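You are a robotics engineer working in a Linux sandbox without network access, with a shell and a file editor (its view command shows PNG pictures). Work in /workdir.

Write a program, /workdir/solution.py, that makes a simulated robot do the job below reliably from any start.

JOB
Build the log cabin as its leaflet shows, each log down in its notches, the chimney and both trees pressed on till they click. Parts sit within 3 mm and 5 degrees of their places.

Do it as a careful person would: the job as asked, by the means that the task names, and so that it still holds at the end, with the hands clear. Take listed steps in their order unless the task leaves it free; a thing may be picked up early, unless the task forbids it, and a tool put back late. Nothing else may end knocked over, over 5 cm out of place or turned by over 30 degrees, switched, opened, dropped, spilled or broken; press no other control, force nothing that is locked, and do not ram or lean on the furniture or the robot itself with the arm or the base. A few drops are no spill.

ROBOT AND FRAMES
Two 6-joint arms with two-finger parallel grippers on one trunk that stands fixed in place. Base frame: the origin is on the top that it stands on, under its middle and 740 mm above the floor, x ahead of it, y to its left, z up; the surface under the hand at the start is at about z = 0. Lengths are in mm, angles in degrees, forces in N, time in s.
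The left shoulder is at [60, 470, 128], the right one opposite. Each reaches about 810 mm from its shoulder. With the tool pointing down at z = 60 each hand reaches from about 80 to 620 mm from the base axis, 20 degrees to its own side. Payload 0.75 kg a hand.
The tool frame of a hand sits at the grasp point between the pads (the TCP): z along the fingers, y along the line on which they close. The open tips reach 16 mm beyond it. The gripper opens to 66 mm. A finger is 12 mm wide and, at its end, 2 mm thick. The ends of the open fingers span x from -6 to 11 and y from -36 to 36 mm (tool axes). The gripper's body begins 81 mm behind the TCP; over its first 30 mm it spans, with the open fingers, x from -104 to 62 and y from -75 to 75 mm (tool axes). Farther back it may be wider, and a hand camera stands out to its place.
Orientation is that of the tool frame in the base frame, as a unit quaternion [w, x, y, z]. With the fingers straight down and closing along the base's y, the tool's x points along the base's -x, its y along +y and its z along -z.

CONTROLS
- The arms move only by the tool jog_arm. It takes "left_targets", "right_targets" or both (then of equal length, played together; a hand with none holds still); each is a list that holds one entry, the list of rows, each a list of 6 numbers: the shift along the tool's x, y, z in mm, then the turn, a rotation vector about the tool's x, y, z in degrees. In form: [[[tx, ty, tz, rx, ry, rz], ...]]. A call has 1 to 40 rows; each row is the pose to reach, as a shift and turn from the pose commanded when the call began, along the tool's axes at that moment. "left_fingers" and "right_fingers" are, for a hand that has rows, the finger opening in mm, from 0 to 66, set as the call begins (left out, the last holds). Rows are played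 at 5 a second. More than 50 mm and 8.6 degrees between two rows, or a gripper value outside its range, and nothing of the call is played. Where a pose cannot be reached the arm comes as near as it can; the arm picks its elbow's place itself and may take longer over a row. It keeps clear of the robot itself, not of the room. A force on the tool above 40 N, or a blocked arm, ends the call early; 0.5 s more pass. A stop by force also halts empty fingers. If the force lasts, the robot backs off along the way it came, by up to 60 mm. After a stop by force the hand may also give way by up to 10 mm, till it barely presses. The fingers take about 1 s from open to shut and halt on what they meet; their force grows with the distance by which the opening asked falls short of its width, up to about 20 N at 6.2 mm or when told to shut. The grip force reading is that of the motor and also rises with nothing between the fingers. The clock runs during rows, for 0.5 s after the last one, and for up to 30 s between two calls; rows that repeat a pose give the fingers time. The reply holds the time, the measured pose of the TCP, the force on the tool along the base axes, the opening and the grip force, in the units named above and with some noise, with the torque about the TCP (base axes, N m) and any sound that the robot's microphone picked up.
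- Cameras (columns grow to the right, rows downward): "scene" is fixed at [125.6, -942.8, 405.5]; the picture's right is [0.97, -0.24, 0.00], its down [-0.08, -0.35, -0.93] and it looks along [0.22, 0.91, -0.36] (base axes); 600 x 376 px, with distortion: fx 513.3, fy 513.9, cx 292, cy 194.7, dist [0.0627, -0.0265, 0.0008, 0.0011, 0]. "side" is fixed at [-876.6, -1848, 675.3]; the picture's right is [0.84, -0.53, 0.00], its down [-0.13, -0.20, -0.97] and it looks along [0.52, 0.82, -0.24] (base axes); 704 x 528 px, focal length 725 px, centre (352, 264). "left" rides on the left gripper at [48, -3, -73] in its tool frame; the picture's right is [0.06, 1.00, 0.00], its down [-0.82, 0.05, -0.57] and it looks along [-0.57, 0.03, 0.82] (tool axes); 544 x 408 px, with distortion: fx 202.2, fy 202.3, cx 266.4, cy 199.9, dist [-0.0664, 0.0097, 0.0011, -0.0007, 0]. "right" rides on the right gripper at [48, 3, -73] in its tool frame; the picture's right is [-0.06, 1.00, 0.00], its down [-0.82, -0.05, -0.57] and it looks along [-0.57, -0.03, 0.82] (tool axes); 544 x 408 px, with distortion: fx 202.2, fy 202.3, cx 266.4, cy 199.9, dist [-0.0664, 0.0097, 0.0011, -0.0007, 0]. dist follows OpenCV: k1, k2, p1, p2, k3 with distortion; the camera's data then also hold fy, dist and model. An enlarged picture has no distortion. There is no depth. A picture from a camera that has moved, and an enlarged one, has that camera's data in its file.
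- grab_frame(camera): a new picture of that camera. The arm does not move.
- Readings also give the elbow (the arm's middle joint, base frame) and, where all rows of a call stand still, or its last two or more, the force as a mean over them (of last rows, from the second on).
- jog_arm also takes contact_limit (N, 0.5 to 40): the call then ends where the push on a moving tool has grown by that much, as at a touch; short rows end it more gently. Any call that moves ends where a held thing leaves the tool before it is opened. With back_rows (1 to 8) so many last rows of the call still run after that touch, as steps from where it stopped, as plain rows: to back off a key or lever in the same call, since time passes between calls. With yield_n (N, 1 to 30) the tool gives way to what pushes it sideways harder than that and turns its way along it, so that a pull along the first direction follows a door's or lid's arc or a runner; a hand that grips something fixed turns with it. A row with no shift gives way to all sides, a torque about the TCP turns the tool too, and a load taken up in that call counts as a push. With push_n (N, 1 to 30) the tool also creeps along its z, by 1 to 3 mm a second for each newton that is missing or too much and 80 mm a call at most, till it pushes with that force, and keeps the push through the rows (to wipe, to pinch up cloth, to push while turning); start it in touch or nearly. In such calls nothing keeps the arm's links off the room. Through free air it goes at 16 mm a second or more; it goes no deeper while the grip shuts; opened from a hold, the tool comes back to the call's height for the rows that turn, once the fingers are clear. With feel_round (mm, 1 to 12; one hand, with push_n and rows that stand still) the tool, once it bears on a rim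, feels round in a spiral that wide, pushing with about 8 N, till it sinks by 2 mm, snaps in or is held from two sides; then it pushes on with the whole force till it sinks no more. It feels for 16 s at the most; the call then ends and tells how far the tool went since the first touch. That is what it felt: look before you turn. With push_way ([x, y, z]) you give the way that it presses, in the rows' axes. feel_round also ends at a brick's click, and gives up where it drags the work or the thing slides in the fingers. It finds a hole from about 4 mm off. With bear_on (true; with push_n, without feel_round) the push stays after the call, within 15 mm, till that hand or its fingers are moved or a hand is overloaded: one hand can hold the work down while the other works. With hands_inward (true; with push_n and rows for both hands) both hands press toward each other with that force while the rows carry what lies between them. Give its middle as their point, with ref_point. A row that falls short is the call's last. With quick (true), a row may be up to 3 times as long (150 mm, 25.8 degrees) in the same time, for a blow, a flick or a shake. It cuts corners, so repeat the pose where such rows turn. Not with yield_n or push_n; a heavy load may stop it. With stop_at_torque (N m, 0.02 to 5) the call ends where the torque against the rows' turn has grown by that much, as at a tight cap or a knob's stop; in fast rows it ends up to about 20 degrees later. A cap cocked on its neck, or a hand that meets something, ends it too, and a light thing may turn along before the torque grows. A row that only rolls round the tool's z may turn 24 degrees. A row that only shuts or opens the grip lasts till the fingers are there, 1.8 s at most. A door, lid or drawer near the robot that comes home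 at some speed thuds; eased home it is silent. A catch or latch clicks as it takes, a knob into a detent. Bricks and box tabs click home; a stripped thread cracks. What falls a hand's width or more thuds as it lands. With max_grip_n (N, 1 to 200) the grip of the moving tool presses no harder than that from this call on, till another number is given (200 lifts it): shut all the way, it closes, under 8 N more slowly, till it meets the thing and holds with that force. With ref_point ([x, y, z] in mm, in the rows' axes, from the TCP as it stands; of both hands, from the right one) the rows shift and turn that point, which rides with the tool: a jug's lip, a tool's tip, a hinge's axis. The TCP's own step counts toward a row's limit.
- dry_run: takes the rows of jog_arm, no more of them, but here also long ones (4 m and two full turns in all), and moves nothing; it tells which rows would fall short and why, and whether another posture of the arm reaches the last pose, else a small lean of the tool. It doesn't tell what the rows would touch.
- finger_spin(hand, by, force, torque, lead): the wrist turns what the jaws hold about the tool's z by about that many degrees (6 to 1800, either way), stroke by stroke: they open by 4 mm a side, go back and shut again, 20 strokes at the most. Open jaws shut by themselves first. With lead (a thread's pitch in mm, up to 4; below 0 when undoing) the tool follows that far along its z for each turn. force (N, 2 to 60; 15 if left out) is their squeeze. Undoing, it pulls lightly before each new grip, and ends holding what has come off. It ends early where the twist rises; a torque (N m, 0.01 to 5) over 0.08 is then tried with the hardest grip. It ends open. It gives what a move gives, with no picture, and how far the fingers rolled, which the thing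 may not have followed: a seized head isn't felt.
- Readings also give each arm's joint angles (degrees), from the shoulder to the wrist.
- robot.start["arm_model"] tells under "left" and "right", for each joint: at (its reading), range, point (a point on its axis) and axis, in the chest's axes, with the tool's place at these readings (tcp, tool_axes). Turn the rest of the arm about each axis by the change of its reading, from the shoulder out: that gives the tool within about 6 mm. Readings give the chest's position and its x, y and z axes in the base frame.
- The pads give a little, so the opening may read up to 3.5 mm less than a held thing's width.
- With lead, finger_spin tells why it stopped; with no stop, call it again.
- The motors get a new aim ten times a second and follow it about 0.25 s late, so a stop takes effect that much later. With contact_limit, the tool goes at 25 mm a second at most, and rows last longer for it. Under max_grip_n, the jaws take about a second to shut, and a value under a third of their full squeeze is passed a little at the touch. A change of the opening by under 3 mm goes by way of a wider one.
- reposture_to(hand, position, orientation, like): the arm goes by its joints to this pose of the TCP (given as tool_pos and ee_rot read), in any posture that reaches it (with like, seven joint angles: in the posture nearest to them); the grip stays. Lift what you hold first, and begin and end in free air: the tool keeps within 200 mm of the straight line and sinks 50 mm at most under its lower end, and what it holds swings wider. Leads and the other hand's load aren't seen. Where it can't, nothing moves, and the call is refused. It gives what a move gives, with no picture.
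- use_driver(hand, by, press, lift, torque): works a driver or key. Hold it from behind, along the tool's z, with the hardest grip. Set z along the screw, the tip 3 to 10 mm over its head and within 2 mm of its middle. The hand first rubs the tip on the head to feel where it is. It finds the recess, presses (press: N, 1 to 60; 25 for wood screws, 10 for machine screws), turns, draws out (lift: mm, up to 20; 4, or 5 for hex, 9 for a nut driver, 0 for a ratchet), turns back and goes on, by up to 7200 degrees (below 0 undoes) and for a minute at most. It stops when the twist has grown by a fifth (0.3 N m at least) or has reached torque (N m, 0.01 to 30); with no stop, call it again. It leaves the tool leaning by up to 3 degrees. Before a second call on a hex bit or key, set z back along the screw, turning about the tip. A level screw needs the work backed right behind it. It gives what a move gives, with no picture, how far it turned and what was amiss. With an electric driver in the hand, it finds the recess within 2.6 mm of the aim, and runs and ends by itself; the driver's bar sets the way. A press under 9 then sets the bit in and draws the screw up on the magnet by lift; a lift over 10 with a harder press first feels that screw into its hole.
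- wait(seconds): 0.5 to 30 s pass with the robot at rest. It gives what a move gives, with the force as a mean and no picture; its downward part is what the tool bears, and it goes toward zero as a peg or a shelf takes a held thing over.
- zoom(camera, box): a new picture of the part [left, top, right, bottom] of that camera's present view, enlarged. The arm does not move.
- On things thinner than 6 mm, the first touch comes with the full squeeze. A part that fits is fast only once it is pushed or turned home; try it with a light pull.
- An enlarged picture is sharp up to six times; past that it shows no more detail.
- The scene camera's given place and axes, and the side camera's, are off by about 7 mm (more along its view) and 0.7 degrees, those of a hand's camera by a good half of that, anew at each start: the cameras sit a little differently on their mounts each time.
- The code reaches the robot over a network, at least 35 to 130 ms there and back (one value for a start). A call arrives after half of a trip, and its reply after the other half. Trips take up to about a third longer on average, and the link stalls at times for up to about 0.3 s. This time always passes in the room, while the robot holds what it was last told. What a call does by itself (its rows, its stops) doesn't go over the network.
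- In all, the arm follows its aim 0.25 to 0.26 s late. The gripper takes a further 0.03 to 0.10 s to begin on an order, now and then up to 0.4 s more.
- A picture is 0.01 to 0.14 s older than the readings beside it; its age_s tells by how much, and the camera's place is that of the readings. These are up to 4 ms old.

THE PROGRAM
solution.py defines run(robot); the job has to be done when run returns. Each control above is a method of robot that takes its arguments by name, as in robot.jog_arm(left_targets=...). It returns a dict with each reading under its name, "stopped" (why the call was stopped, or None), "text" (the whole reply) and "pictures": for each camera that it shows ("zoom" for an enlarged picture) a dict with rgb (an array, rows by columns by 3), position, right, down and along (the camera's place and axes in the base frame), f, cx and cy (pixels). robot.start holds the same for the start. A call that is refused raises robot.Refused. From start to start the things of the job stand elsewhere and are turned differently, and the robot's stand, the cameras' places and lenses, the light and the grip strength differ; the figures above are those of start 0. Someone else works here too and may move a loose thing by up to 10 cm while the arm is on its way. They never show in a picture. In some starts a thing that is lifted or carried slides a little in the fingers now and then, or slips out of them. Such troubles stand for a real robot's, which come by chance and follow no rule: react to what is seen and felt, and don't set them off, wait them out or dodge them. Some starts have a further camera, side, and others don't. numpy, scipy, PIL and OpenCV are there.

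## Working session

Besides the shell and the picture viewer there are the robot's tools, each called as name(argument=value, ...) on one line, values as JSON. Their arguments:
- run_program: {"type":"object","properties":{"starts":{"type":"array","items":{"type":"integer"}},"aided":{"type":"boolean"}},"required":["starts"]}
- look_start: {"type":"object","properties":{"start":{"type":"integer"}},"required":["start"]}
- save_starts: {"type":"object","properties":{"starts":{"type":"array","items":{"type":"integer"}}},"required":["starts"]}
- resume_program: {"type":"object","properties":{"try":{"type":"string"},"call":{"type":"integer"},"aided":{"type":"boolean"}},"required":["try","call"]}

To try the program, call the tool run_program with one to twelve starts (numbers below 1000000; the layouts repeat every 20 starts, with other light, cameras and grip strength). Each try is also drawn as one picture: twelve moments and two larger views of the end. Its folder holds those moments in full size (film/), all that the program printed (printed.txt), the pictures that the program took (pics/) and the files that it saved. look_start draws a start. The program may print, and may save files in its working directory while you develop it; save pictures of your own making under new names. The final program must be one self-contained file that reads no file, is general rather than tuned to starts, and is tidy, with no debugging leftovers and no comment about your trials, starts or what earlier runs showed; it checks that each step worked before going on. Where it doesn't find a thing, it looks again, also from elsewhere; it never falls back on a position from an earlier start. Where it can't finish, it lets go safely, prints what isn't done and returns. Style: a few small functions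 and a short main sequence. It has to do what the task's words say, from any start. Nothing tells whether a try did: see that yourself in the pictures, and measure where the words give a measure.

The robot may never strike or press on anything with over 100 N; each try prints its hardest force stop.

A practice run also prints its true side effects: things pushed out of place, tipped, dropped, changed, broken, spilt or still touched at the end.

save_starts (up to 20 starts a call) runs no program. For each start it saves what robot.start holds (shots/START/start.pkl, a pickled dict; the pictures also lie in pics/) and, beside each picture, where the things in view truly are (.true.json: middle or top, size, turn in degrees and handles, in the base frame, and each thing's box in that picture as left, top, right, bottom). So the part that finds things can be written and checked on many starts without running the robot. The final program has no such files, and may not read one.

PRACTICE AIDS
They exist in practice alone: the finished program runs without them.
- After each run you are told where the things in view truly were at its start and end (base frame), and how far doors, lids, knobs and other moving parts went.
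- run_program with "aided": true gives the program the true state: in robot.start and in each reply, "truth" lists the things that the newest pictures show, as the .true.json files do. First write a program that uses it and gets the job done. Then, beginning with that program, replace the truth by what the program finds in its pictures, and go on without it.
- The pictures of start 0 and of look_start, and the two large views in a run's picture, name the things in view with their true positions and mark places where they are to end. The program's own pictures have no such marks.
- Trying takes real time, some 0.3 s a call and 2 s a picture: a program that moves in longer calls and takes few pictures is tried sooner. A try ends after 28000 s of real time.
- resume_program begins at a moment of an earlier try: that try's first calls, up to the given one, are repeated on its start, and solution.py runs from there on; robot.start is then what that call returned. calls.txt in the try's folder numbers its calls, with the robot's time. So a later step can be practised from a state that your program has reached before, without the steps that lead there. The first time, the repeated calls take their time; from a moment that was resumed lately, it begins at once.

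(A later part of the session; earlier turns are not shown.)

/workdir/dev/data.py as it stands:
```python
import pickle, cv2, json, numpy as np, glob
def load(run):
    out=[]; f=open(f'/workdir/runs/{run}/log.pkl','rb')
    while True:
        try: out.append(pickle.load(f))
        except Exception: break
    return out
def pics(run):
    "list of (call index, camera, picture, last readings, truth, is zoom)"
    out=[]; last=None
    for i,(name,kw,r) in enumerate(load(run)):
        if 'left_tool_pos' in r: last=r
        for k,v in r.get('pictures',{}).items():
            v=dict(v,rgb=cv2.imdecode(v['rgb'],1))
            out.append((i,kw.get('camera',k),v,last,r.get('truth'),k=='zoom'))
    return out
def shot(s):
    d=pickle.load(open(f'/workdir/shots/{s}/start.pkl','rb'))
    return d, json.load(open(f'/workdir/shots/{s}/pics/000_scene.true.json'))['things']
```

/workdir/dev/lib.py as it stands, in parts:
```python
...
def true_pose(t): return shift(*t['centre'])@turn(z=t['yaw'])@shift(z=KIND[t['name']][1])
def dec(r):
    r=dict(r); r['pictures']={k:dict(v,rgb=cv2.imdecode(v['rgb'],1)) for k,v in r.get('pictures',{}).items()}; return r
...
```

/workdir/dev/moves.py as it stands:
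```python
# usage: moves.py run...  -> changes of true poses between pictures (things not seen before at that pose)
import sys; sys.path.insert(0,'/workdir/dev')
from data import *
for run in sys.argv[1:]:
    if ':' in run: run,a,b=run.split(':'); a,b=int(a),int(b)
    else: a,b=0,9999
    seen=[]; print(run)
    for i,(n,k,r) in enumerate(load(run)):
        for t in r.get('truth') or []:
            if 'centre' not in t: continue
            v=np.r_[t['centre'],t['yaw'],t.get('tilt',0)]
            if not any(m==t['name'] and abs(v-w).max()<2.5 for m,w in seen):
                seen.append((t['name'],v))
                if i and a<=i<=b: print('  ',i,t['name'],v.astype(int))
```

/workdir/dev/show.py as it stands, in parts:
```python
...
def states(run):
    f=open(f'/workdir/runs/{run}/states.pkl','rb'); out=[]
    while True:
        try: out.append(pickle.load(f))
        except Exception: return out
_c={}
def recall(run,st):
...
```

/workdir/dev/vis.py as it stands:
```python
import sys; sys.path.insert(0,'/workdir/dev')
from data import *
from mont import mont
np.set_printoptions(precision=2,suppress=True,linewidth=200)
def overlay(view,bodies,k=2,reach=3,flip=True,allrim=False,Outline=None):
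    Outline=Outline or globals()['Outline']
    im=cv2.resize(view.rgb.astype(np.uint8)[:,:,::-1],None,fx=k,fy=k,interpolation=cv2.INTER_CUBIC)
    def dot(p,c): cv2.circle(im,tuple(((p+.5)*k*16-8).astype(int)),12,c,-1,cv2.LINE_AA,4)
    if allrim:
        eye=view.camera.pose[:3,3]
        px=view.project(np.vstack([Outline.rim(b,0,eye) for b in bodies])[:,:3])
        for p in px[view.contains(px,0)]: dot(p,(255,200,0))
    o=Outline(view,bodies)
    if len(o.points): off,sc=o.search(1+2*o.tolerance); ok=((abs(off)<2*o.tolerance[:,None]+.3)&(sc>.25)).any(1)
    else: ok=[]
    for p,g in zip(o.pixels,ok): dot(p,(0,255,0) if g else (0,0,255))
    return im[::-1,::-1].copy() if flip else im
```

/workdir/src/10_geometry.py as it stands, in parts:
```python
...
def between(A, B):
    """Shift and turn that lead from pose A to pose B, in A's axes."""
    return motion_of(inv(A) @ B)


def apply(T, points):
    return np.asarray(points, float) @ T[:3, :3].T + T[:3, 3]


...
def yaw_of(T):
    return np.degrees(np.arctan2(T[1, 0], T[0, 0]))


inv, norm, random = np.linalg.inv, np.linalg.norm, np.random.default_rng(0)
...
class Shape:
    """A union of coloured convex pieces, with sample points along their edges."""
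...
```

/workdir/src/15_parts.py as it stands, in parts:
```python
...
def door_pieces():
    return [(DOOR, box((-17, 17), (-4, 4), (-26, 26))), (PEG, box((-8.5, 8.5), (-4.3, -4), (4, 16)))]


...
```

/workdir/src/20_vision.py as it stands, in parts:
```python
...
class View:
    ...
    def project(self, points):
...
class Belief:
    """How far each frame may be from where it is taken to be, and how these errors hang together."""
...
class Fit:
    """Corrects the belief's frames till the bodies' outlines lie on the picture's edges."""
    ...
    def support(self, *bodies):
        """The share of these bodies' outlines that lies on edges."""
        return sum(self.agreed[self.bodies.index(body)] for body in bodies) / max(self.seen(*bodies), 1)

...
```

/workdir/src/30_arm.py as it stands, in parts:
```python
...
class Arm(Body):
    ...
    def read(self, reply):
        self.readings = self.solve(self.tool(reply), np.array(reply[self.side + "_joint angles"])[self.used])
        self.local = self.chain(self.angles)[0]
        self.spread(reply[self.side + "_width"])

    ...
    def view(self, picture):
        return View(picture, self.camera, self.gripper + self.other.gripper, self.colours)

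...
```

run_program(starts=[1,3,4,5], aided=true)

```text
start 1: the program ran to its end; ended at 762 s after 603 calls; force stops 0; side effects: none; picture: runs/015_start1/film.png
truly, at the start (base frame, mm): cabin base middle [287.0, 36.0, 15.0], turned -97.0 degrees; long log middle [209.0, 280.0, 21.0], turned -87.0 degrees; long log middle [262.0, 283.0, 21.0], turned -87.0 degrees; short log middle [199.0, 459.0, 21.0], turned -87.0 degrees; short log middle [252.0, 463.0, 21.0], turned -87.0 degrees; long log middle [315.0, 286.0, 21.0], turned -87.0 degrees; long log middle [368.0, 289.0, 21.0], turned -87.0 degrees; short log middle [304.0, 466.0, 21.0], turned -87.0 degrees; short log middle [357.0, 469.0, 21.0], turned -87.0 degrees; long log middle [421.0, 292.0, 21.0], turned -87.0 degrees; long log middle [474.0, 295.0, 21.0], turned -87.0 degrees; gable middle [418.0, 472.0, 37.0], turned -87.0 degrees; gable middle [453.0, -233.0, 37.0], turned -94.0 degrees; ridge pole middle [440.0, -403.0, 16.0], turned -94.0 degrees; cabin door panel middle [315.0, -203.0, 35.0], turned -94.0 degrees; cabin roof middle [316.0, -388.0, 46.0], turned -94.0 degrees
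truly, at the end (base frame, mm): cabin base middle [287.0, 36.0, 15.0], turned -97.0 degrees; long log middle [270.0, 38.0, 30.0], turned -97.0 degrees; long log middle [270.0, 37.0, 53.0], turned -97.0 degrees; short log middle [301.0, -26.0, 65.0], turned -7.0 degrees; short log middle [316.0, 93.0, 65.0], turned -7.0 degrees; long log middle [273.0, 39.0, 77.0], turned -97.0 degrees; long log middle [346.0, 29.0, 77.0], turned -97.0 degrees; short log middle [301.0, -25.0, 42.0], turned -7.0 degrees; short log middle [314.0, 94.0, 42.0], turned -7.0 degrees; long log middle [344.0, 29.0, 30.0], turned -97.0 degrees; long log middle [345.0, 29.0, 53.0], turned -97.0 degrees; gable middle [317.0, 94.0, 105.0], turned -7.0 degrees; gable middle [302.0, -25.0, 105.0], turned 173.0 degrees; ridge pole middle [310.0, 36.0, 126.0], turned -98.0 degrees; cabin door panel middle [320.0, -204.0, 39.0], turned -91.0 degrees; cabin roof middle [316.0, -390.0, 46.0], turned -94.0 degrees
 393  454 INTERRUPTED the gable is not where it was
 404  476 INTERRUPTED the gable is not where it was
 541  679 INTERRUPTED the door did not go down
 555  694 INTERRUPTED the door did not go down
 574  715 INTERRUPTED the door did not go down
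 589  732 INTERRUPTED the door did not go down
 591  736 INTERRUPTED stopped in row 7 (left hand): the arm was blocked (upper arm on something outside); the commanded pose is now the measured one
 593  740 INTERRUPTED stopped in row 5 (left hand): the arm was blocked (upper arm on something outside); the commanded pose is now the measured one
 595  743 INTERRUPTED stopped in row 4 (left hand): the arm was blocked; the commanded pose is now the measured one
Not done: door, roof, chimney, tree, tree

start 3: the program ran to its end; ended at 701 s after 476 calls; force stops 0; side effects: none; picture: runs/015_start3/film.png
truly, at the start (base frame, mm): cabin base middle [336.0, 36.0, 15.0], turned -84.0 degrees; long log middle [230.0, 302.0, 21.0], turned -88.0 degrees; long log middle [283.0, 304.0, 21.0], turned -88.0 degrees; short log middle [225.0, 482.0, 21.0], turned -88.0 degrees; short log middle [278.0, 484.0, 21.0], turned -88.0 degrees; long log middle [336.0, 305.0, 21.0], turned -88.0 degrees; long log middle [389.0, 307.0, 21.0], turned -88.0 degrees; short log middle [331.0, 485.0, 21.0], turned -88.0 degrees; short log middle [384.0, 487.0, 21.0], turned -88.0 degrees; long log middle [442.0, 308.0, 21.0], turned -88.0 degrees; long log middle [495.0, 310.0, 21.0], turned -88.0 degrees; gable middle [445.0, 489.0, 37.0], turned -88.0 degrees; gable middle [476.0, -180.0, 37.0], turned -91.0 degrees; ridge pole middle [474.0, -350.0, 16.0], turned -91.0 degrees; cabin door panel middle [337.0, -159.0, 35.0], turned -91.0 degrees; cabin roof middle [349.0, -344.0, 46.0], turned -91.0 degrees
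truly, at the end (base frame, mm): cabin base middle [336.0, 36.0, 15.0], turned -84.0 degrees; long log middle [319.0, 34.0, 53.0], turned -84.0 degrees; long log middle [318.0, 34.0, 30.0], turned -84.0 degrees; short log middle [362.0, -22.0, 65.0], turned 6.0 degrees; short log middle [350.0, 97.0, 65.0], turned -174.0 degrees; long log middle [318.0, 34.0, 77.0], turned -84.0 degrees; long log middle [393.0, 42.0, 77.0], turned -84.0 degrees; short log middle [362.0, -22.0, 42.0], turned 6.0 degrees; short log middle [349.0, 97.0, 42.0], turned -174.0 degrees; long log middle [394.0, 41.0, 53.0], turned -84.0 degrees; long log middle [394.0, 42.0, 30.0], turned 96.0 degrees; gable middle [350.0, 99.0, 105.0], turned -174.0 degrees; gable middle [476.0, -180.0, 37.0], turned -91.0 degrees; ridge pole middle [474.0, -350.0, 16.0], turned -91.0 degrees; cabin door panel middle [337.0, -159.0, 35.0], turned -91.0 degrees; cabin roof middle [349.0, -344.0, 46.0], turned -91.0 degrees
  68   90 INTERRUPTED the long log did not go down
 419  597 INTERRUPTED the gable is not where it was
 428  612 INTERRUPTED the gable is not where it was
 436  628 INTERRUPTED the gable is not where it was
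 444  643 INTERRUPTED the gable is not where it was
 453  659 INTERRUPTED the gable is not where it was
 461  675 INTERRUPTED the gable is not where it was
 470  690 INTERRUPTED the gable is not where it was
Not done: gable, ridge pole, door, roof, chimney, tree, tree

start 4: the program ran to its end; ended at 704 s after 492 calls; force stops 0; side effects: none; picture: runs/015_start4/film.png
truly, at the start (base frame, mm): cabin base middle [312.0, 44.0, 15.0], turned -95.0 degrees; long log middle [212.0, 335.0, 21.0], turned -96.0 degrees; long log middle [264.0, 329.0, 21.0], turned -96.0 degrees; short log middle [230.0, 514.0, 21.0], turned -96.0 degrees; short log middle [283.0, 509.0, 21.0], turned -96.0 degrees; long log middle [317.0, 324.0, 21.0], turned -96.0 degrees; long log middle [370.0, 319.0, 21.0], turned -96.0 degrees; short log middle [336.0, 503.0, 21.0], turned -96.0 degrees; short log middle [388.0, 498.0, 21.0], turned -96.0 degrees; long log middle [422.0, 313.0, 21.0], turned -96.0 degrees; long log middle [475.0, 308.0, 21.0], turned -96.0 degrees; gable middle [449.0, 491.0, 37.0], turned -96.0 degrees; gable middle [466.0, -211.0, 37.0], turned -88.0 degrees; ridge pole middle [471.0, -381.0, 16.0], turned -88.0 degrees; cabin door panel middle [325.0, -195.0, 35.0], turned -88.0 degrees; cabin roof middle [345.0, -380.0, 46.0], turned -88.0 degrees
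truly, at the end (base frame, mm): cabin base middle [312.0, 44.0, 15.0], turned -95.0 degrees; long log middle [295.0, 46.0, 77.0], turned -94.0 degrees; long log middle [294.0, 45.0, 30.0], turned -94.0 degrees; short log middle [327.0, -18.0, 65.0], turned 175.0 degrees; short log middle [337.0, 101.0, 65.0], turned 175.0 degrees; long log middle [295.0, 44.0, 53.0], turned -95.0 degrees; long log middle [369.0, 40.0, 77.0], turned -94.0 degrees; short log middle [328.0, -18.0, 42.0], turned 175.0 degrees; short log middle [337.0, 102.0, 42.0], turned 175.0 degrees; long log middle [370.0, 38.0, 53.0], turned -95.0 degrees; long log middle [369.0, 39.0, 30.0], turned -95.0 degrees; gable middle [337.0, 103.0, 105.0], turned 175.0 degrees; gable middle [328.0, -16.0, 105.0], turned 175.0 degrees; ridge pole middle [333.0, 45.0, 126.0], turned -95.0 degrees; cabin door panel middle [306.0, -222.0, 13.0], turned -87.0 degrees; cabin roof middle [333.0, -362.0, 46.0], turned -88.0 degrees
 471  663 INTERRUPTED stopped in row 6 (left hand): the arm was blocked (upper arm on something outside); the commanded pose is now the measured one
 473  667 INTERRUPTED stopped in row 4 (left hand): the arm was blocked (upper arm on something outside); the commanded pose is now the measured one
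 475  670 INTERRUPTED stopped in row 3 (left hand): the arm was blocked (upper arm on something outside); the commanded pose is now the measured one
 477  674 INTERRUPTED stopped in row 4 (left hand): the arm was blocked (upper arm on something outside); the commanded pose is now the measured one
 479  677 INTERRUPTED stopped in row 4 (left hand): the arm was blocked (upper arm on something outside); the commanded pose is now the measured one
 482  683 INTERRUPTED stopped in row 4 (left hand): the arm was blocked (upper arm on something outside); the commanded pose is now the measured one
 484  686 INTERRUPTED stopped in row 4 (left hand): the arm was blocked (upper arm on something outside); the commanded pose is now the measured one
Not done: door, roof, chimney, tree, tree

start 5: the program ran to its end; ended at 607 s after 539 calls; force stops 0; side effects: none; picture: runs/015_start5/film.png
truly, at the start (base frame, mm): cabin base middle [360.0, 43.0, 15.0], turned -90.0 degrees; long log middle [217.0, 286.0, 21.0], turned -92.0 degrees; long log middle [270.0, 285.0, 21.0], turned -92.0 degrees; short log middle [222.0, 466.0, 21.0], turned -92.0 degrees; short log middle [275.0, 464.0, 21.0], turned -92.0 degrees; long log middle [323.0, 283.0, 21.0], turned -92.0 degrees; long log middle [376.0, 281.0, 21.0], turned -92.0 degrees; short log middle [328.0, 463.0, 21.0], turned -92.0 degrees; short log middle [381.0, 461.0, 21.0], turned -92.0 degrees; long log middle [429.0, 279.0, 21.0], turned -92.0 degrees; long log middle [482.0, 278.0, 21.0], turned -92.0 degrees; gable middle [442.0, 459.0, 37.0], turned -92.0 degrees; gable middle [447.0, -170.0, 37.0], turned -85.0 degrees; ridge pole middle [461.0, -339.0, 16.0], turned -85.0 degrees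; cabin door panel middle [305.0, -162.0, 35.0], turned -85.0 degrees; cabin roof middle [336.0, -345.0, 46.0], turned -85.0 degrees
truly, at the end (base frame, mm): cabin base middle [360.0, 43.0, 15.0], turned -90.0 degrees; long log middle [217.0, 286.0, 21.0], turned -92.0 degrees; long log middle [270.0, 285.0, 21.0], turned -92.0 degrees; short log middle [222.0, 466.0, 21.0], turned -92.0 degrees; short log middle [275.0, 464.0, 21.0], turned -92.0 degrees; long log middle [323.0, 283.0, 21.0], turned -92.0 degrees; long log middle [376.0, 281.0, 21.0], turned -92.0 degrees; short log middle [328.0, 463.0, 21.0], turned -92.0 degrees; short log middle [381.0, 461.0, 21.0], turned -92.0 degrees; long log middle [429.0, 279.0, 21.0], turned -92.0 degrees; long log middle [346.0, 153.0, 31.0], turned -92.0 degrees; gable middle [442.0, 459.0, 37.0], turned -92.0 degrees; gable middle [447.0, -170.0, 37.0], turned -85.0 degrees; ridge pole middle [461.0, -339.0, 16.0], turned -85.0 degrees; cabin door panel middle [305.0, -162.0, 35.0], turned -85.0 degrees; cabin roof middle [336.0, -345.0, 46.0], turned -85.0 degrees
  71   70 INTERRUPTED the long log is not where it was
 149  157 INTERRUPTED the long log is not where it was
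 218  238 INTERRUPTED no long log is to be seen
 311  334 INTERRUPTED the long log is not where it was
 398  430 INTERRUPTED the long log is not where it was
 498  548 INTERRUPTED the base is not where it was
Not done: long log, long log, short log, short log, long log, long log, short log, short log, long log, long log, gable, gable, ridge pole, door, roof, chimney, tree, tree
```

```bash
cd /workdir && G='grep -v -e inspect -e settle -e guess'; sed -n '/PLAN door/,$p' runs/015_start4/dev.txt | $G | cut -c1-170 | head -14; python3 dev/moves.py 015_start4:460:492; python3 - <<'E'
import sys; sys.path.insert(0,'dev')
from data import *
for run,ns in [('015_start4',(470,471,473)),('015_start1',(590,591,593))]:
    L=load(run)
    for i in ns: r=L[i][2]; print(run,i,r['left_tool_pos'],r['left_joint angles'],r['left_elbow'],r['right_tool_pos'])
E
sed -n '/PLAN door/,$p' runs/015_start1/dev.txt | grep -v -e guess | cut -c1-170 | head -40
```

```text
 460  643 PLAN door 8.06 right hold [.00 1 23.2] z [.34 -.03 -.94] x [-.94 .09 -.34] [54 6 119 -23 44 66] [74 44 55 -20 78 83]
 460  643 travel right [329 -195 127] height 167.33
 462  649 look right [.82 -.23 .37 .02 .06 -.33] base 0.57 390 all 0.75 1102 surprise 6 base:0.57
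 464  651 look right [.02 .20 .15 -.07 .03 .06] base 0.50 357 all 0.69 895 surprise 1 base:0.50
 466  654 look right [.44 -.19 -.04 -.02 .06 .04] base 0.46 291 all 0.63 779 surprise 2 base:0.46
 469  660 GRIPPED 32.60 [.96 -.92 1.95 .13 -.18 -.06]
 470  662 travel left [201 225 211] height 211.26
 471  663 STOP stopped in row 6 (left hand): the arm was blocked (upper arm on something outside); the commanded pose is now the measured one
 471  663 INTERRUPTED stopped in row 6 (left hand): the arm was blocked (upper arm on something outside); the commanded pose is now the measured one
 472  665 travel left [201 225 211] height 199.89
 473  667 STOP stopped in row 4 (left hand): the arm was blocked (upper arm on something outside); the commanded pose is now the measured one
 473  667 INTERRUPTED stopped in row 4 (left hand): the arm was blocked (upper arm on something outside); the commanded pose is now the measured one
 474  669 travel left [201 225 211] height 198.88
 475  670 STOP stopped in row 3 (left hand): the arm was blocked (upper arm on something outside); the commanded pose is now the measured one
015_start4
   470 cabin door panel [ 323 -198   60  -88    0]
   472 cabin door panel [ 320 -202   91  -88    2]
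   474 cabin door panel [ 316 -207  114  -88    5]
   476 cabin door panel [ 312 -212  129  -87   10]
   478 cabin door panel [ 308 -218  139  -87   15]
   481 cabin door panel [ 304 -225  143  -85   21]
   483 cabin door panel [ 299 -232  145  -83   28]
   485 cabin door panel [ 294 -241  142  -80   35]
   487 cabin door panel [ 312 -221   26  -85   57]
   487 cabin roof [ 333 -362   46  -88    0]
   489 cabin door panel [ 301 -220   34  -85   60]
   490 cabin door panel [ 306 -222   13  -87   90]
015_start4 470 [157.1, 206.2, 203.6] [91.5, -32.3, 0.0, 133.4, -37.7, 58.5, 72.9] [65.3, 580.0, 414.7] [327.6, -196.6, 85.6]
015_start4 471 [162.9, 216.0, 189.9] [84.1, -34.7, 0.0, 135.8, -28.4, 53.1, 55.9] [48.3, 591.8, 411.1] [328.1, -196.2, 86.5]
015_start4 473 [160.1, 212.4, 189.4] [83.2, -34.6, 0.0, 135.7, -26.2, 51.5, 51.5] [46.1, 591.4, 408.9] [325.6, -199.9, 117.3]
015_start1 590 [95.7, 223.5, 235.7] [115.1, -33.7, 0.0, 129.8, -44.5, 77.9, 86.8] [110.5, 576.6, 410.1] [248.1, 41.9, 108.3]
015_start1 591 [106.8, 236.7, 201.1] [103.3, -34.1, 0.0, 131.7, -31.4, 72.6, 63.7] [85.8, 585.7, 408.3] [246.9, 42.0, 110.8]
015_start1 593 [106.2, 238.8, 193.5] [100.4, -33.9, 0.0, 131.9, -27.5, 71.3, 57.1] [80.3, 586.3, 409.2] [246.6, 38.9, 131.9]
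 514  641 PLAN door 7.29 right hold [.00 1 23.2] z [.34 -.05 -.94] x [-.93 .12 -.34] [55 5 121 -24 46 74] [76 40 62 -20 77 88]
 514  641 travel right [319 -206 127] height 167.40
 516  647 look right [-.04 -.58 -.50 .03 .03 .03] base 0.68 367 all 0.75 1062 surprise 2 short log:0.60
 518  650 look right [-.04 -.20 .57 .00 -.01 -.20] base 0.46 274 all 0.68 776 surprise 7 base:0.46
 520  652 look right [.82 -.72 .61 .23 .08 -.30] base 0.87 161 all 0.75 673 surprise 14
 521  653 GRIPPED 33.30 [.02 -1.47 -1.01 .40 .26 -.47]
 522  655 travel left [89.8 213 235] height 209.64
 523  656 travel right [255 39.3 101] height 205.54
 525  662 look left [.76 -.12 .41 .02 -.00 .15] base 1.00 721 all 0.93 1639 surprise 11 gable:0.50
 526  662 look right [-.30 -1.44 2.53 .47 .04 .28] base 1.00 873 all 0.92 1817 surprise 17 long log:0.11
 526  662 inspect [-.75 -1.56 .83 -3.91 4.11 1.73] doubt [.39 .29 .78 .58 .61 .56] [True, True]
 528  664 look left [-.10 -.03 -.10 .07 -.03 -.06] base 0.98 822 all 0.98 1296 surprise 3
 529  664 look right [-.16 -.16 .18 .01 .15 -.01] base 1.00 959 all 0.96 1865 surprise 8
 529  664 inspect [.18 .27 -.19 .20 -.01 -.11] doubt [.36 .27 .76 .43 .45 .48] [True, True]
 529  664 OVER [1.42 -2.24 3.69 .03 -.28 .14]
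 530  667   settle [-.71 -.74 .68] 0.39
 531  669   settle [1.16 -1.49 -.31] 0.30
 532  672   settle [-1.59 1.14 .19] 0.37
 533  672 look left [-.37 -.13 -.36 .12 -.06 -.10] base 0.98 828 all 0.99 1350 surprise 11
 534  672 look right [.16 -.01 .10 .01 .01 -.02] base 0.99 959 all 0.97 1869 surprise 7
 534  672 inspect [.07 .02 -.01 .23 -.03 -.11] doubt [.35 .26 .74 .37 .44 .44] [True, True]
 534  672 OVER [1.2 1.54 -.35 .15 -.42 -.05]
 535  674   settle [-.67 -.92 -1.16] 0.14
 536  677   settle [.27 .23 .05] 0.29
 537  677 look left [-.12 -.03 -.12 .08 -.03 -.07] base 0.96 834 all 0.98 1345 surprise 4
 538  677 look right [-.14 -.11 .25 .03 -.00 .04] base 1.00 954 all 0.96 1831 surprise 4
 538  677 inspect [.00 .05 -.02 .02 .01 -.03] doubt [.35 .25 .74 .34 .44 .42] [True, True]
 538  677 OVER [.20 .05 -.17 .12 .26 -.01]
 540  679 look left [-.04 .03 -.07 .04 -.02 -.05] base 0.96 828 all 0.98 1330 surprise 2
 541  679 look right [-.01 .29 -.10 -.08 -.01 .05] base 0.99 937 all 0.97 1799 surprise 8
 541  679 inspect [.22 -.32 .59 -.74 -.42 -.15] doubt [.37 .26 .77 .36 .47 .42] [True, True]
 541  679 DOWN [-1.87 .42 10.5 .06 .73 -.05]
 541  679 INTERRUPTED the door did not go down
 542  682 travel right [255 40.4 100] height 100.01
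 544  684 look left [.02 -.03 -.02 .04 -.02 -.02] base 1.00 721 all 0.95 1519 surprise 6 gable:0.47
 545  684 look right [-.38 -.21 .40 .07 -.02 .02] base 1.00 897 all 0.96 1761 surprise 4
 545  684 inspect [.08 -.11 -.08 -.20 -.47 .04] doubt [.38 .27 .79 .42 .54 .47] [True, True]
 547  686 look left [-.02 .03 -.05 .03 -.01 -.02] base 1.00 822 all 1.00 1337 surprise 1
 548  686 look right [.27 .10 .04 -.02 .03 .03] base 1.00 935 all 0.97 1824 surprise 3
 548  686 inspect [.04 .24 .03 .43 -.21 -.04] doubt [.36 .26 .74 .37 .49 .45] [True, True]
```

View /workdir/runs/015_start4/film.png

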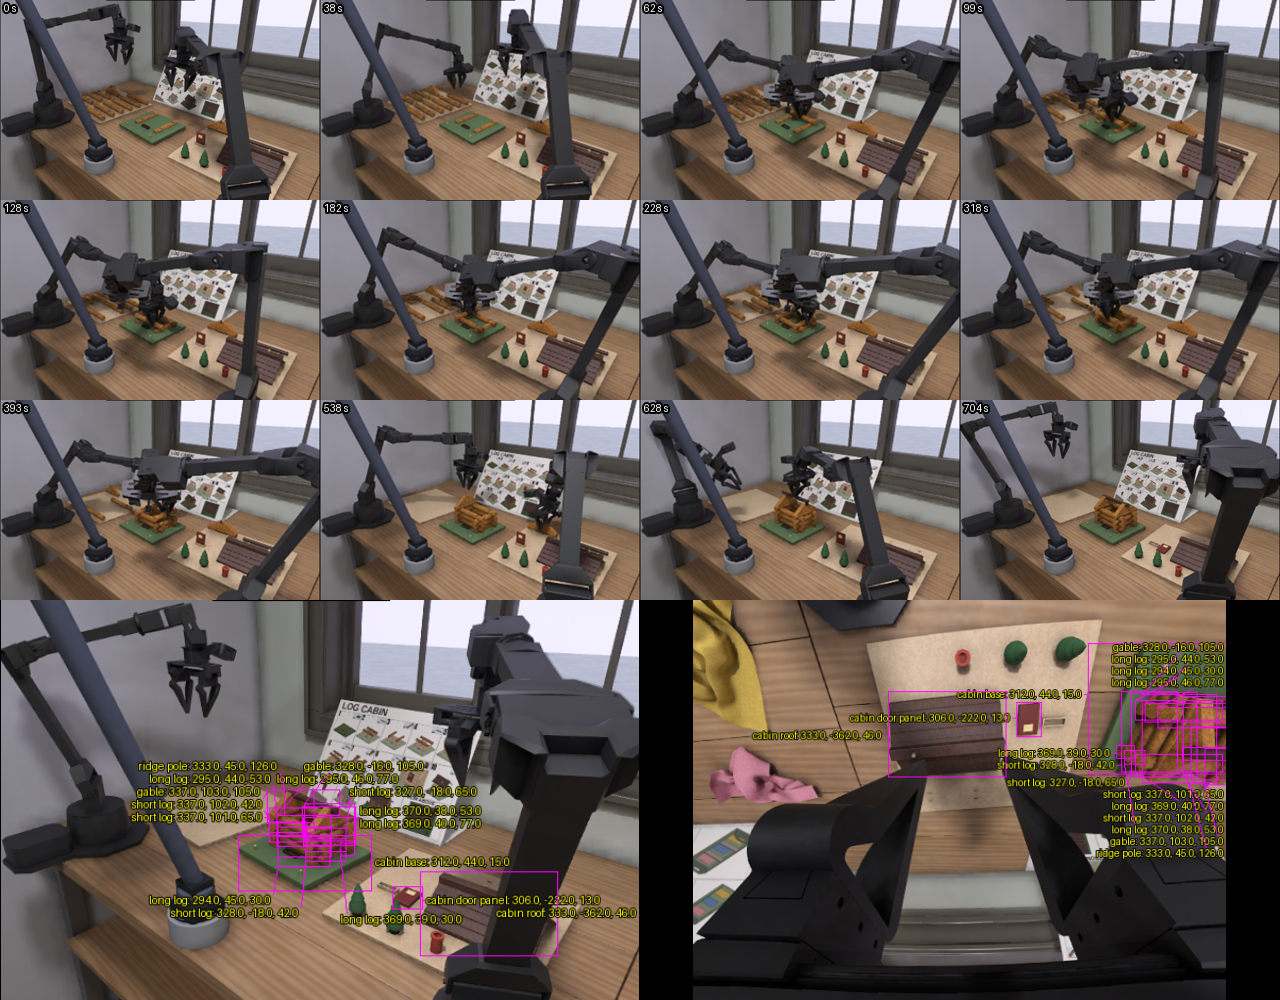

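```bash
cd /workdir && cat > dev/tr.py <<'E'
# tr.py run name a b : true pose of the things of that name relative to the base, at each call
exec(open('/workdir/dev/lib.py').read())
run,name,a,b=sys.argv[1:5]; last=None; B=None
for i,(n,k,r) in enumerate(load(run)):
    for t in r.get('truth') or []:
        if t['name']=='cabin base': B=true_pose(t)
    if int(a)<=i<=int(b):
        v=[np.r_[(inv(B)@true_pose(t))[:3,3],(t['yaw']-yaw_of(B)+45)%90-45,t.get('tilt',0)].round(1).tolist() for t in r.get('truth') or [] if name in t['name'] and 'centre' in t]
        if v and v!=last: print(i,v); last=v
E
python3 dev/tr.py 015_start1 door 525 590; grep DOWN runs/015_start1/dev.txt | tail -4; python3 dev/show.py 015_start1 540 541
```

```text
525 [[-0.5, -37.3, 75.0, -1.0, 2.0]]
526 [[-0.5, -37.3, 74.0, -1.0, 2.0]]
527 [[0.9, -40.2, 56.0, -1.0, 4.0]]
529 [[0.9, -40.2, 57.0, -1.0, 4.0]]
530 [[-1.4, -37.5, 52.0, -1.0, 4.0]]
531 [[-1.2, -39.4, 53.0, -2.0, 4.0]]
532 [[1.4, -36.1, 52.0, -2.0, 4.0]]
533 [[0.4, -36.2, 52.0, -2.0, 4.0]]
535 [[-1.4, -37.5, 54.0, -2.0, 4.0]]
536 [[-0.3, -38.3, 53.0, -1.0, 4.0]]
539 [[-1.4, -37.5, 52.0, -1.0, 4.0]]
541 [[-2.4, -37.6, 52.0, -1.0, 4.0]]
542 [[-1.3, -38.4, 91.0, -1.0, 4.0]]
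543 [[-1.3, -38.4, 74.0, -1.0, 4.0]]
546 [[0.7, -38.2, 57.0, -2.0, 5.0]]
549 [[0.5, -37.2, 54.0, -1.0, 4.0]]
550 [[-0.3, -38.3, 52.0, -1.0, 4.0]]
553 [[-0.5, -37.3, 52.0, -1.0, 4.0]]
554 [[-1.4, -37.5, 52.0, -1.0, 4.0]]
556 [[0.0, -41.3, 90.0, -1.0, 5.0]]
557 [[-0.2, -39.3, 76.0, -1.0, 4.0]]
560 [[0.7, -38.2, 54.0, -1.0, 3.0]]
563 [[-1.4, -37.5, 54.0, -1.0, 4.0]]
564 [[0.8, -39.2, 54.0, -1.0, 4.0]]
565 [[-0.6, -36.3, 54.0, -1.0, 4.0]]
568 [[-0.5, -37.3, 54.0, -1.0, 4.0]]
569 [[-0.3, -38.3, 52.0, -1.0, 4.0]]
572 [[-1.3, -38.4, 44.0, -1.0, 3.0]]
575 [[-0.3, -38.3, 83.0, -2.0, 3.0]]
576 [[-1.1, -40.4, 76.0, -1.0, 3.0]]
579 [[0.8, -39.2, 57.0, -1.0, 3.0]]
582 [[-0.8, -34.4, 53.0, -1.0, 4.0]]
583 [[-1.4, -37.5, 53.0, -1.0, 4.0]]
584 [[0.7, -38.2, 53.0, -1.0, 4.0]]
587 [[-1.2, -39.4, 45.0, -1.0, 4.0]]
590 [[1.8, -39.1, 83.0, -1.0, 3.0]]
 541  679 DOWN [-1.87 .42 10.5 .06 .73 -.05]
 555  694 DOWN [-.92 .20 10.1 .96 .64 .04]
 574  715 DOWN [-1.29 -.39 2.67 -1.19 .11 -.06]
 589  732 DOWN [-.85 -1.32 2.89 -1.36 .50 .23]
```

View /tmp/m.png

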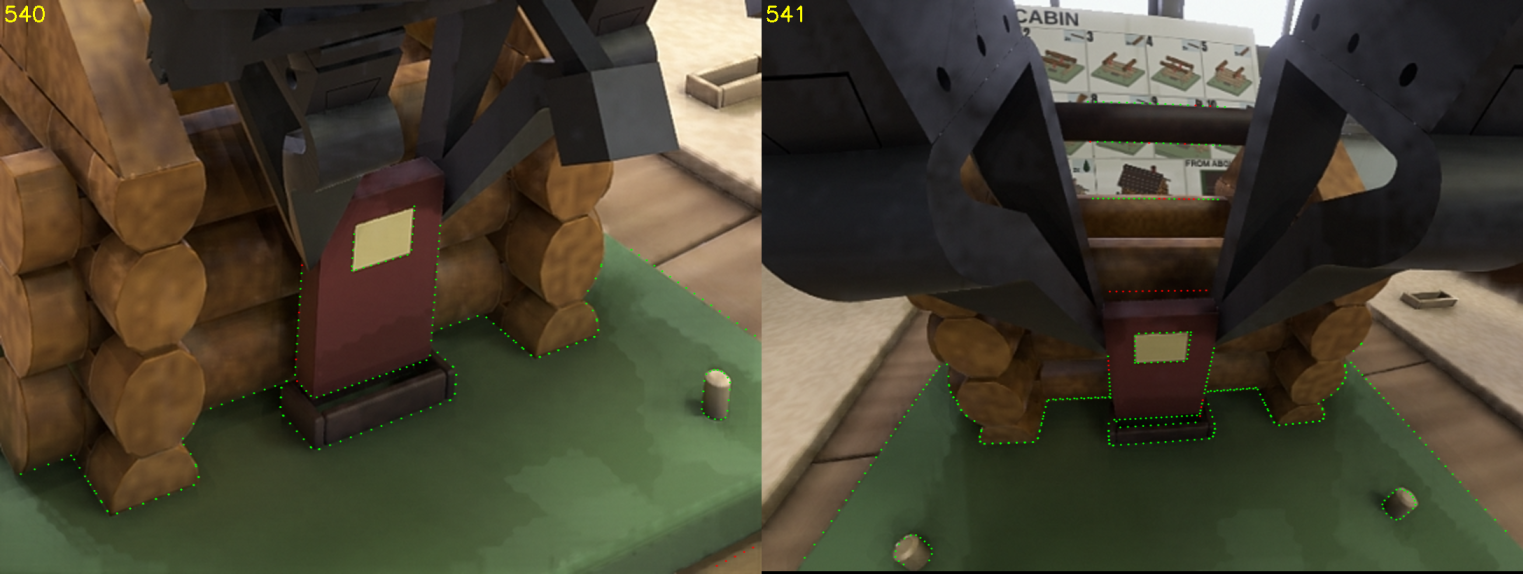

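```bash
cd /workdir && cat > /tmp/p4.py <<'E'
import sys; sys.argv=['x']
exec(open('/workdir/dev/show.py').read())
run='015_start1'; S=states(run)
plain=Shape(door_pieces()[:1],2)
for n in (525,528,544,558,577):
    b,(v,),part=recall(run,[s for s in S if s['n']==n+1][0]); v2=v
    v1=b.arms[0].view(list(dec(_c[run][0][n][2])['pictures'].values())[0])
    part.shape=plain; bel=Belief({part:(4,4,4,5,5,5)})
    for v in (v1,v2,v1,v2): f=Fit(v,[part],bel,b.known,(12,6,0))
    out=[]
    for v in (v1,v2):
        xs,zs=np.meshgrid(np.arange(-14,14,.1),np.arange(-2,23,.1)); P=apply(part.pose,np.c_[xs.ravel(),np.full(xs.size,-4.2),zs.ravel()])
        g=cv2.remap(v.rgb,v.project(P).reshape(*xs.shape,2).astype('f4'),None,1)[...,1]; m=g>(np.percentile(g,95)+np.percentile(g,20))/2
        out+=[xs[m].mean(),zs[m].mean(),xs[m].std()*12**.5,zs[m].std()*12**.5]
    print(n,between(b.seats[13].pose,part.pose),round(f.support(part),2),np.array(out))
E
OMP_NUM_THREADS=1 python3 /tmp/p4.py; G='grep -v -e inspect -e settle'; sed -n '/^ 41[0-9] /,/^ 429 /p' runs/015_start3/dev.txt | $G | cut -c1-170 | head -24; python3 dev/show.py 015_start3 417 419 423 424
```

```text
525 [-0.16  0.79 30.7   0.97  1.46 -2.27] 1.0 [ 0.28 12.92 15.9  12.34  0.31 13.07 16.08 12.74]
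528 [ 1.53 -2.03 12.86  3.57 -2.17 -1.92] 1.0 [ 0.18 12.34 16.11 12.19  0.13 12.63 16.19 12.42]
544 [-1.17 -0.69 30.36  4.32 -3.18 -1.76] 1.0 [ 0.1  12.59 16.08 12.32  0.22 13.2  15.96 12.38]
558 [ 0.35 -1.15 31.85  4.54 -2.66 -1.77] 1.0 [-0.15 12.75 16.14 12.35  0.19 13.2  16.06 12.54]
577 [-0.88 -2.09 32.02  3.87 -2.58 -2.03] 1.0 [ 0.02 12.62 15.97 12.25  0.31 13.17 16.1  12.46]
 410  582 look left [.39 -.36 .40 .01 .02 .05] base 0.97 637 all 0.86 2074 surprise 3 gable:0.49
 410  582 CONFIRM gable 0.49 225 0.77 [-.90 .21 -4.57 -.16 -2.24 -.08]
 410  582 DOWN [-.26 .80 -2.43 .33 -.66 .14]
 413  586 look right [-.07 -.06 .03 .01 -.01 .01] base 1.00 131 all 0.89 821 surprise 6
 414  586 look left [-.25 -.00 -.25 .05 .01 -.13] base 0.94 584 all 0.86 2176 surprise 7
 414  586 CONFIRM gable 0.65 250 0.72 [-.44 .42 -3.71 .01 .03 .58]
 414  586 PLACED gable [.58 .68 -.12 1.7 -.72 .04]
 414  586 PLAN gable 0.94 right hold [2.16 .00 20.5] z [.17 .02 -.98] x [-.98 -.09 -.17] [31 31 82 9 61 -61] [58 34 62 -8 77 54]
 414  586 travel left [280 340 290] height 169.71
 415  590 travel right [476 -187 127] height 127.27
 417  594 look right [.34 -1.35 -.77 .22 -.05 .08] base 0.91 153 all 0.82 964 surprise 7
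 419  597 look right [.74 -1.01 -.57 .08 .00 .13] base 0.87 132 all 0.67 760 surprise 3 gable:0.46
 419  597 INTERRUPTED the gable is not where it was
 420  599 travel right [449 -208 280] height 127.69
 422  604 look right [.27 .16 -1.28 -.19 -.12 -.18] base 0.97 486 all 0.95 1580 surprise 4
 423  604   guess long log 0.38 0.44 1258 0.08 [474 -215 27.3] 88.48 1.00
 423  604   guess long log 0.34 0.38 781 0.52 [478 -211 13.5] -91.43 0.43
 423  604   guess long log 0.29 0.33 838 0.29 [477 -213 21.3] -91.51 0.40
 423  604   guess short log 0.53 0.63 884 0.92 [477 -190 17.7] -91.65 1.00
 423  604   guess short log 0.62 0.69 610 0.89 [477 -190 18.9] -91.50 0.51
 423  604   guess short log 0.36 0.42 677 0.83 [478 -190 19.7] -91.64 0.40
 423  604   guess gable 1.00 1.00 983 0.74 [475 -190 25.3] 88.46 1.00
 423  604   guess gable 0.36 0.38 699 0.21 [478 -190 19.4] 88.46 -0.00
 423  604 FOUND gable 1.00 [475 -190 25.3] 88.45 1.00
```

View /tmp/m.png

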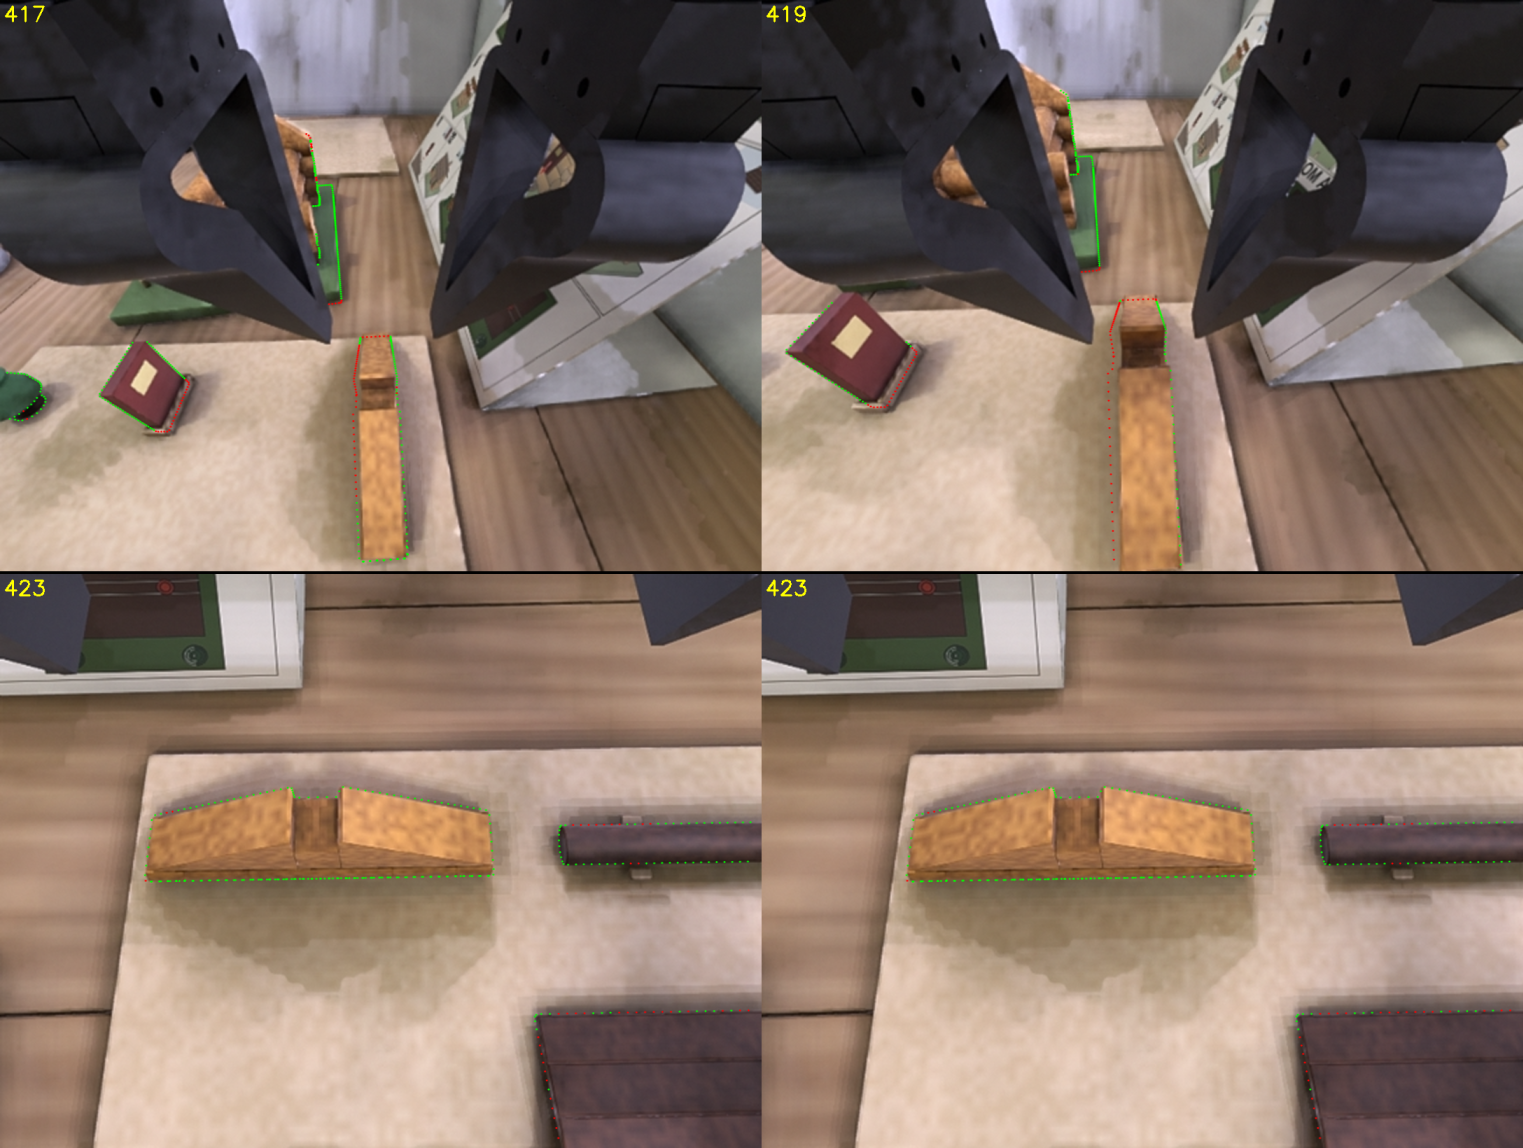

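```bash
cd /workdir && grep -A14 -e "PLAN gable" -e "PLAN ridge" runs/015_start[134]/dev.txt | grep GRIPPED | cut -c1-70; grep -e "PLACED gable" -e "PLACED ridge" runs/015_start[14]/dev.txt; python3 dev/show.py 015_start4 $(grep -e "PLACED gable" -e "PLACED ridge" runs/015_start4/dev.txt | awk 'NR==1{print $1-1} NR==2{print $1-1, $1} NR==3{print $1-1}')
```

```text
runs/015_start1/dev.txt- 416  497 GRIPPED 17.60 [1.37 -.06 .80 .21 .18
runs/015_start1/dev.txt- 450  550 GRIPPED 20.70 [-1.96 .34 1.7 -.19 -.
runs/015_start1/dev.txt- 490  608 GRIPPED 12.40 [-.15 .20 -.30 .17 .15
runs/015_start3/dev.txt- 392  559 GRIPPED 20.80 [1.01 -.85 .60 .08 -.0
runs/015_start4/dev.txt- 365  502 GRIPPED 20.70 [.81 2.34 .50 -.40 .18
runs/015_start4/dev.txt- 394  546 GRIPPED 19.20 [-.34 1.6 -.76 .08 -.0
runs/015_start4/dev.txt- 436  611 GRIPPED 12.50 [1.19 .19 -.13 .23 -.0
runs/015_start1/dev.txt: 441  532 PLACED gable [.23 -.12 -.14 1.21 -.92 -.44]
runs/015_start1/dev.txt: 483  596 PLACED gable [-3.61 .20 4.74 -1.39 -.23 -.13]
runs/015_start1/dev.txt: 514  641 PLACED ridge pole [-1.62 .26 1.12 .01 .28 -.57]
runs/015_start4/dev.txt: 384  527 PLACED gable [-.50 -.37 .14 .60 -.59 -.07]
runs/015_start4/dev.txt: 428  596 PLACED gable [-.08 -.14 -.24 -.74 -.58 -.30]
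runs/015_start4/dev.txt: 460  643 PLACED ridge pole [-1.25 .87 1.38 .45 .31 -.01]
```

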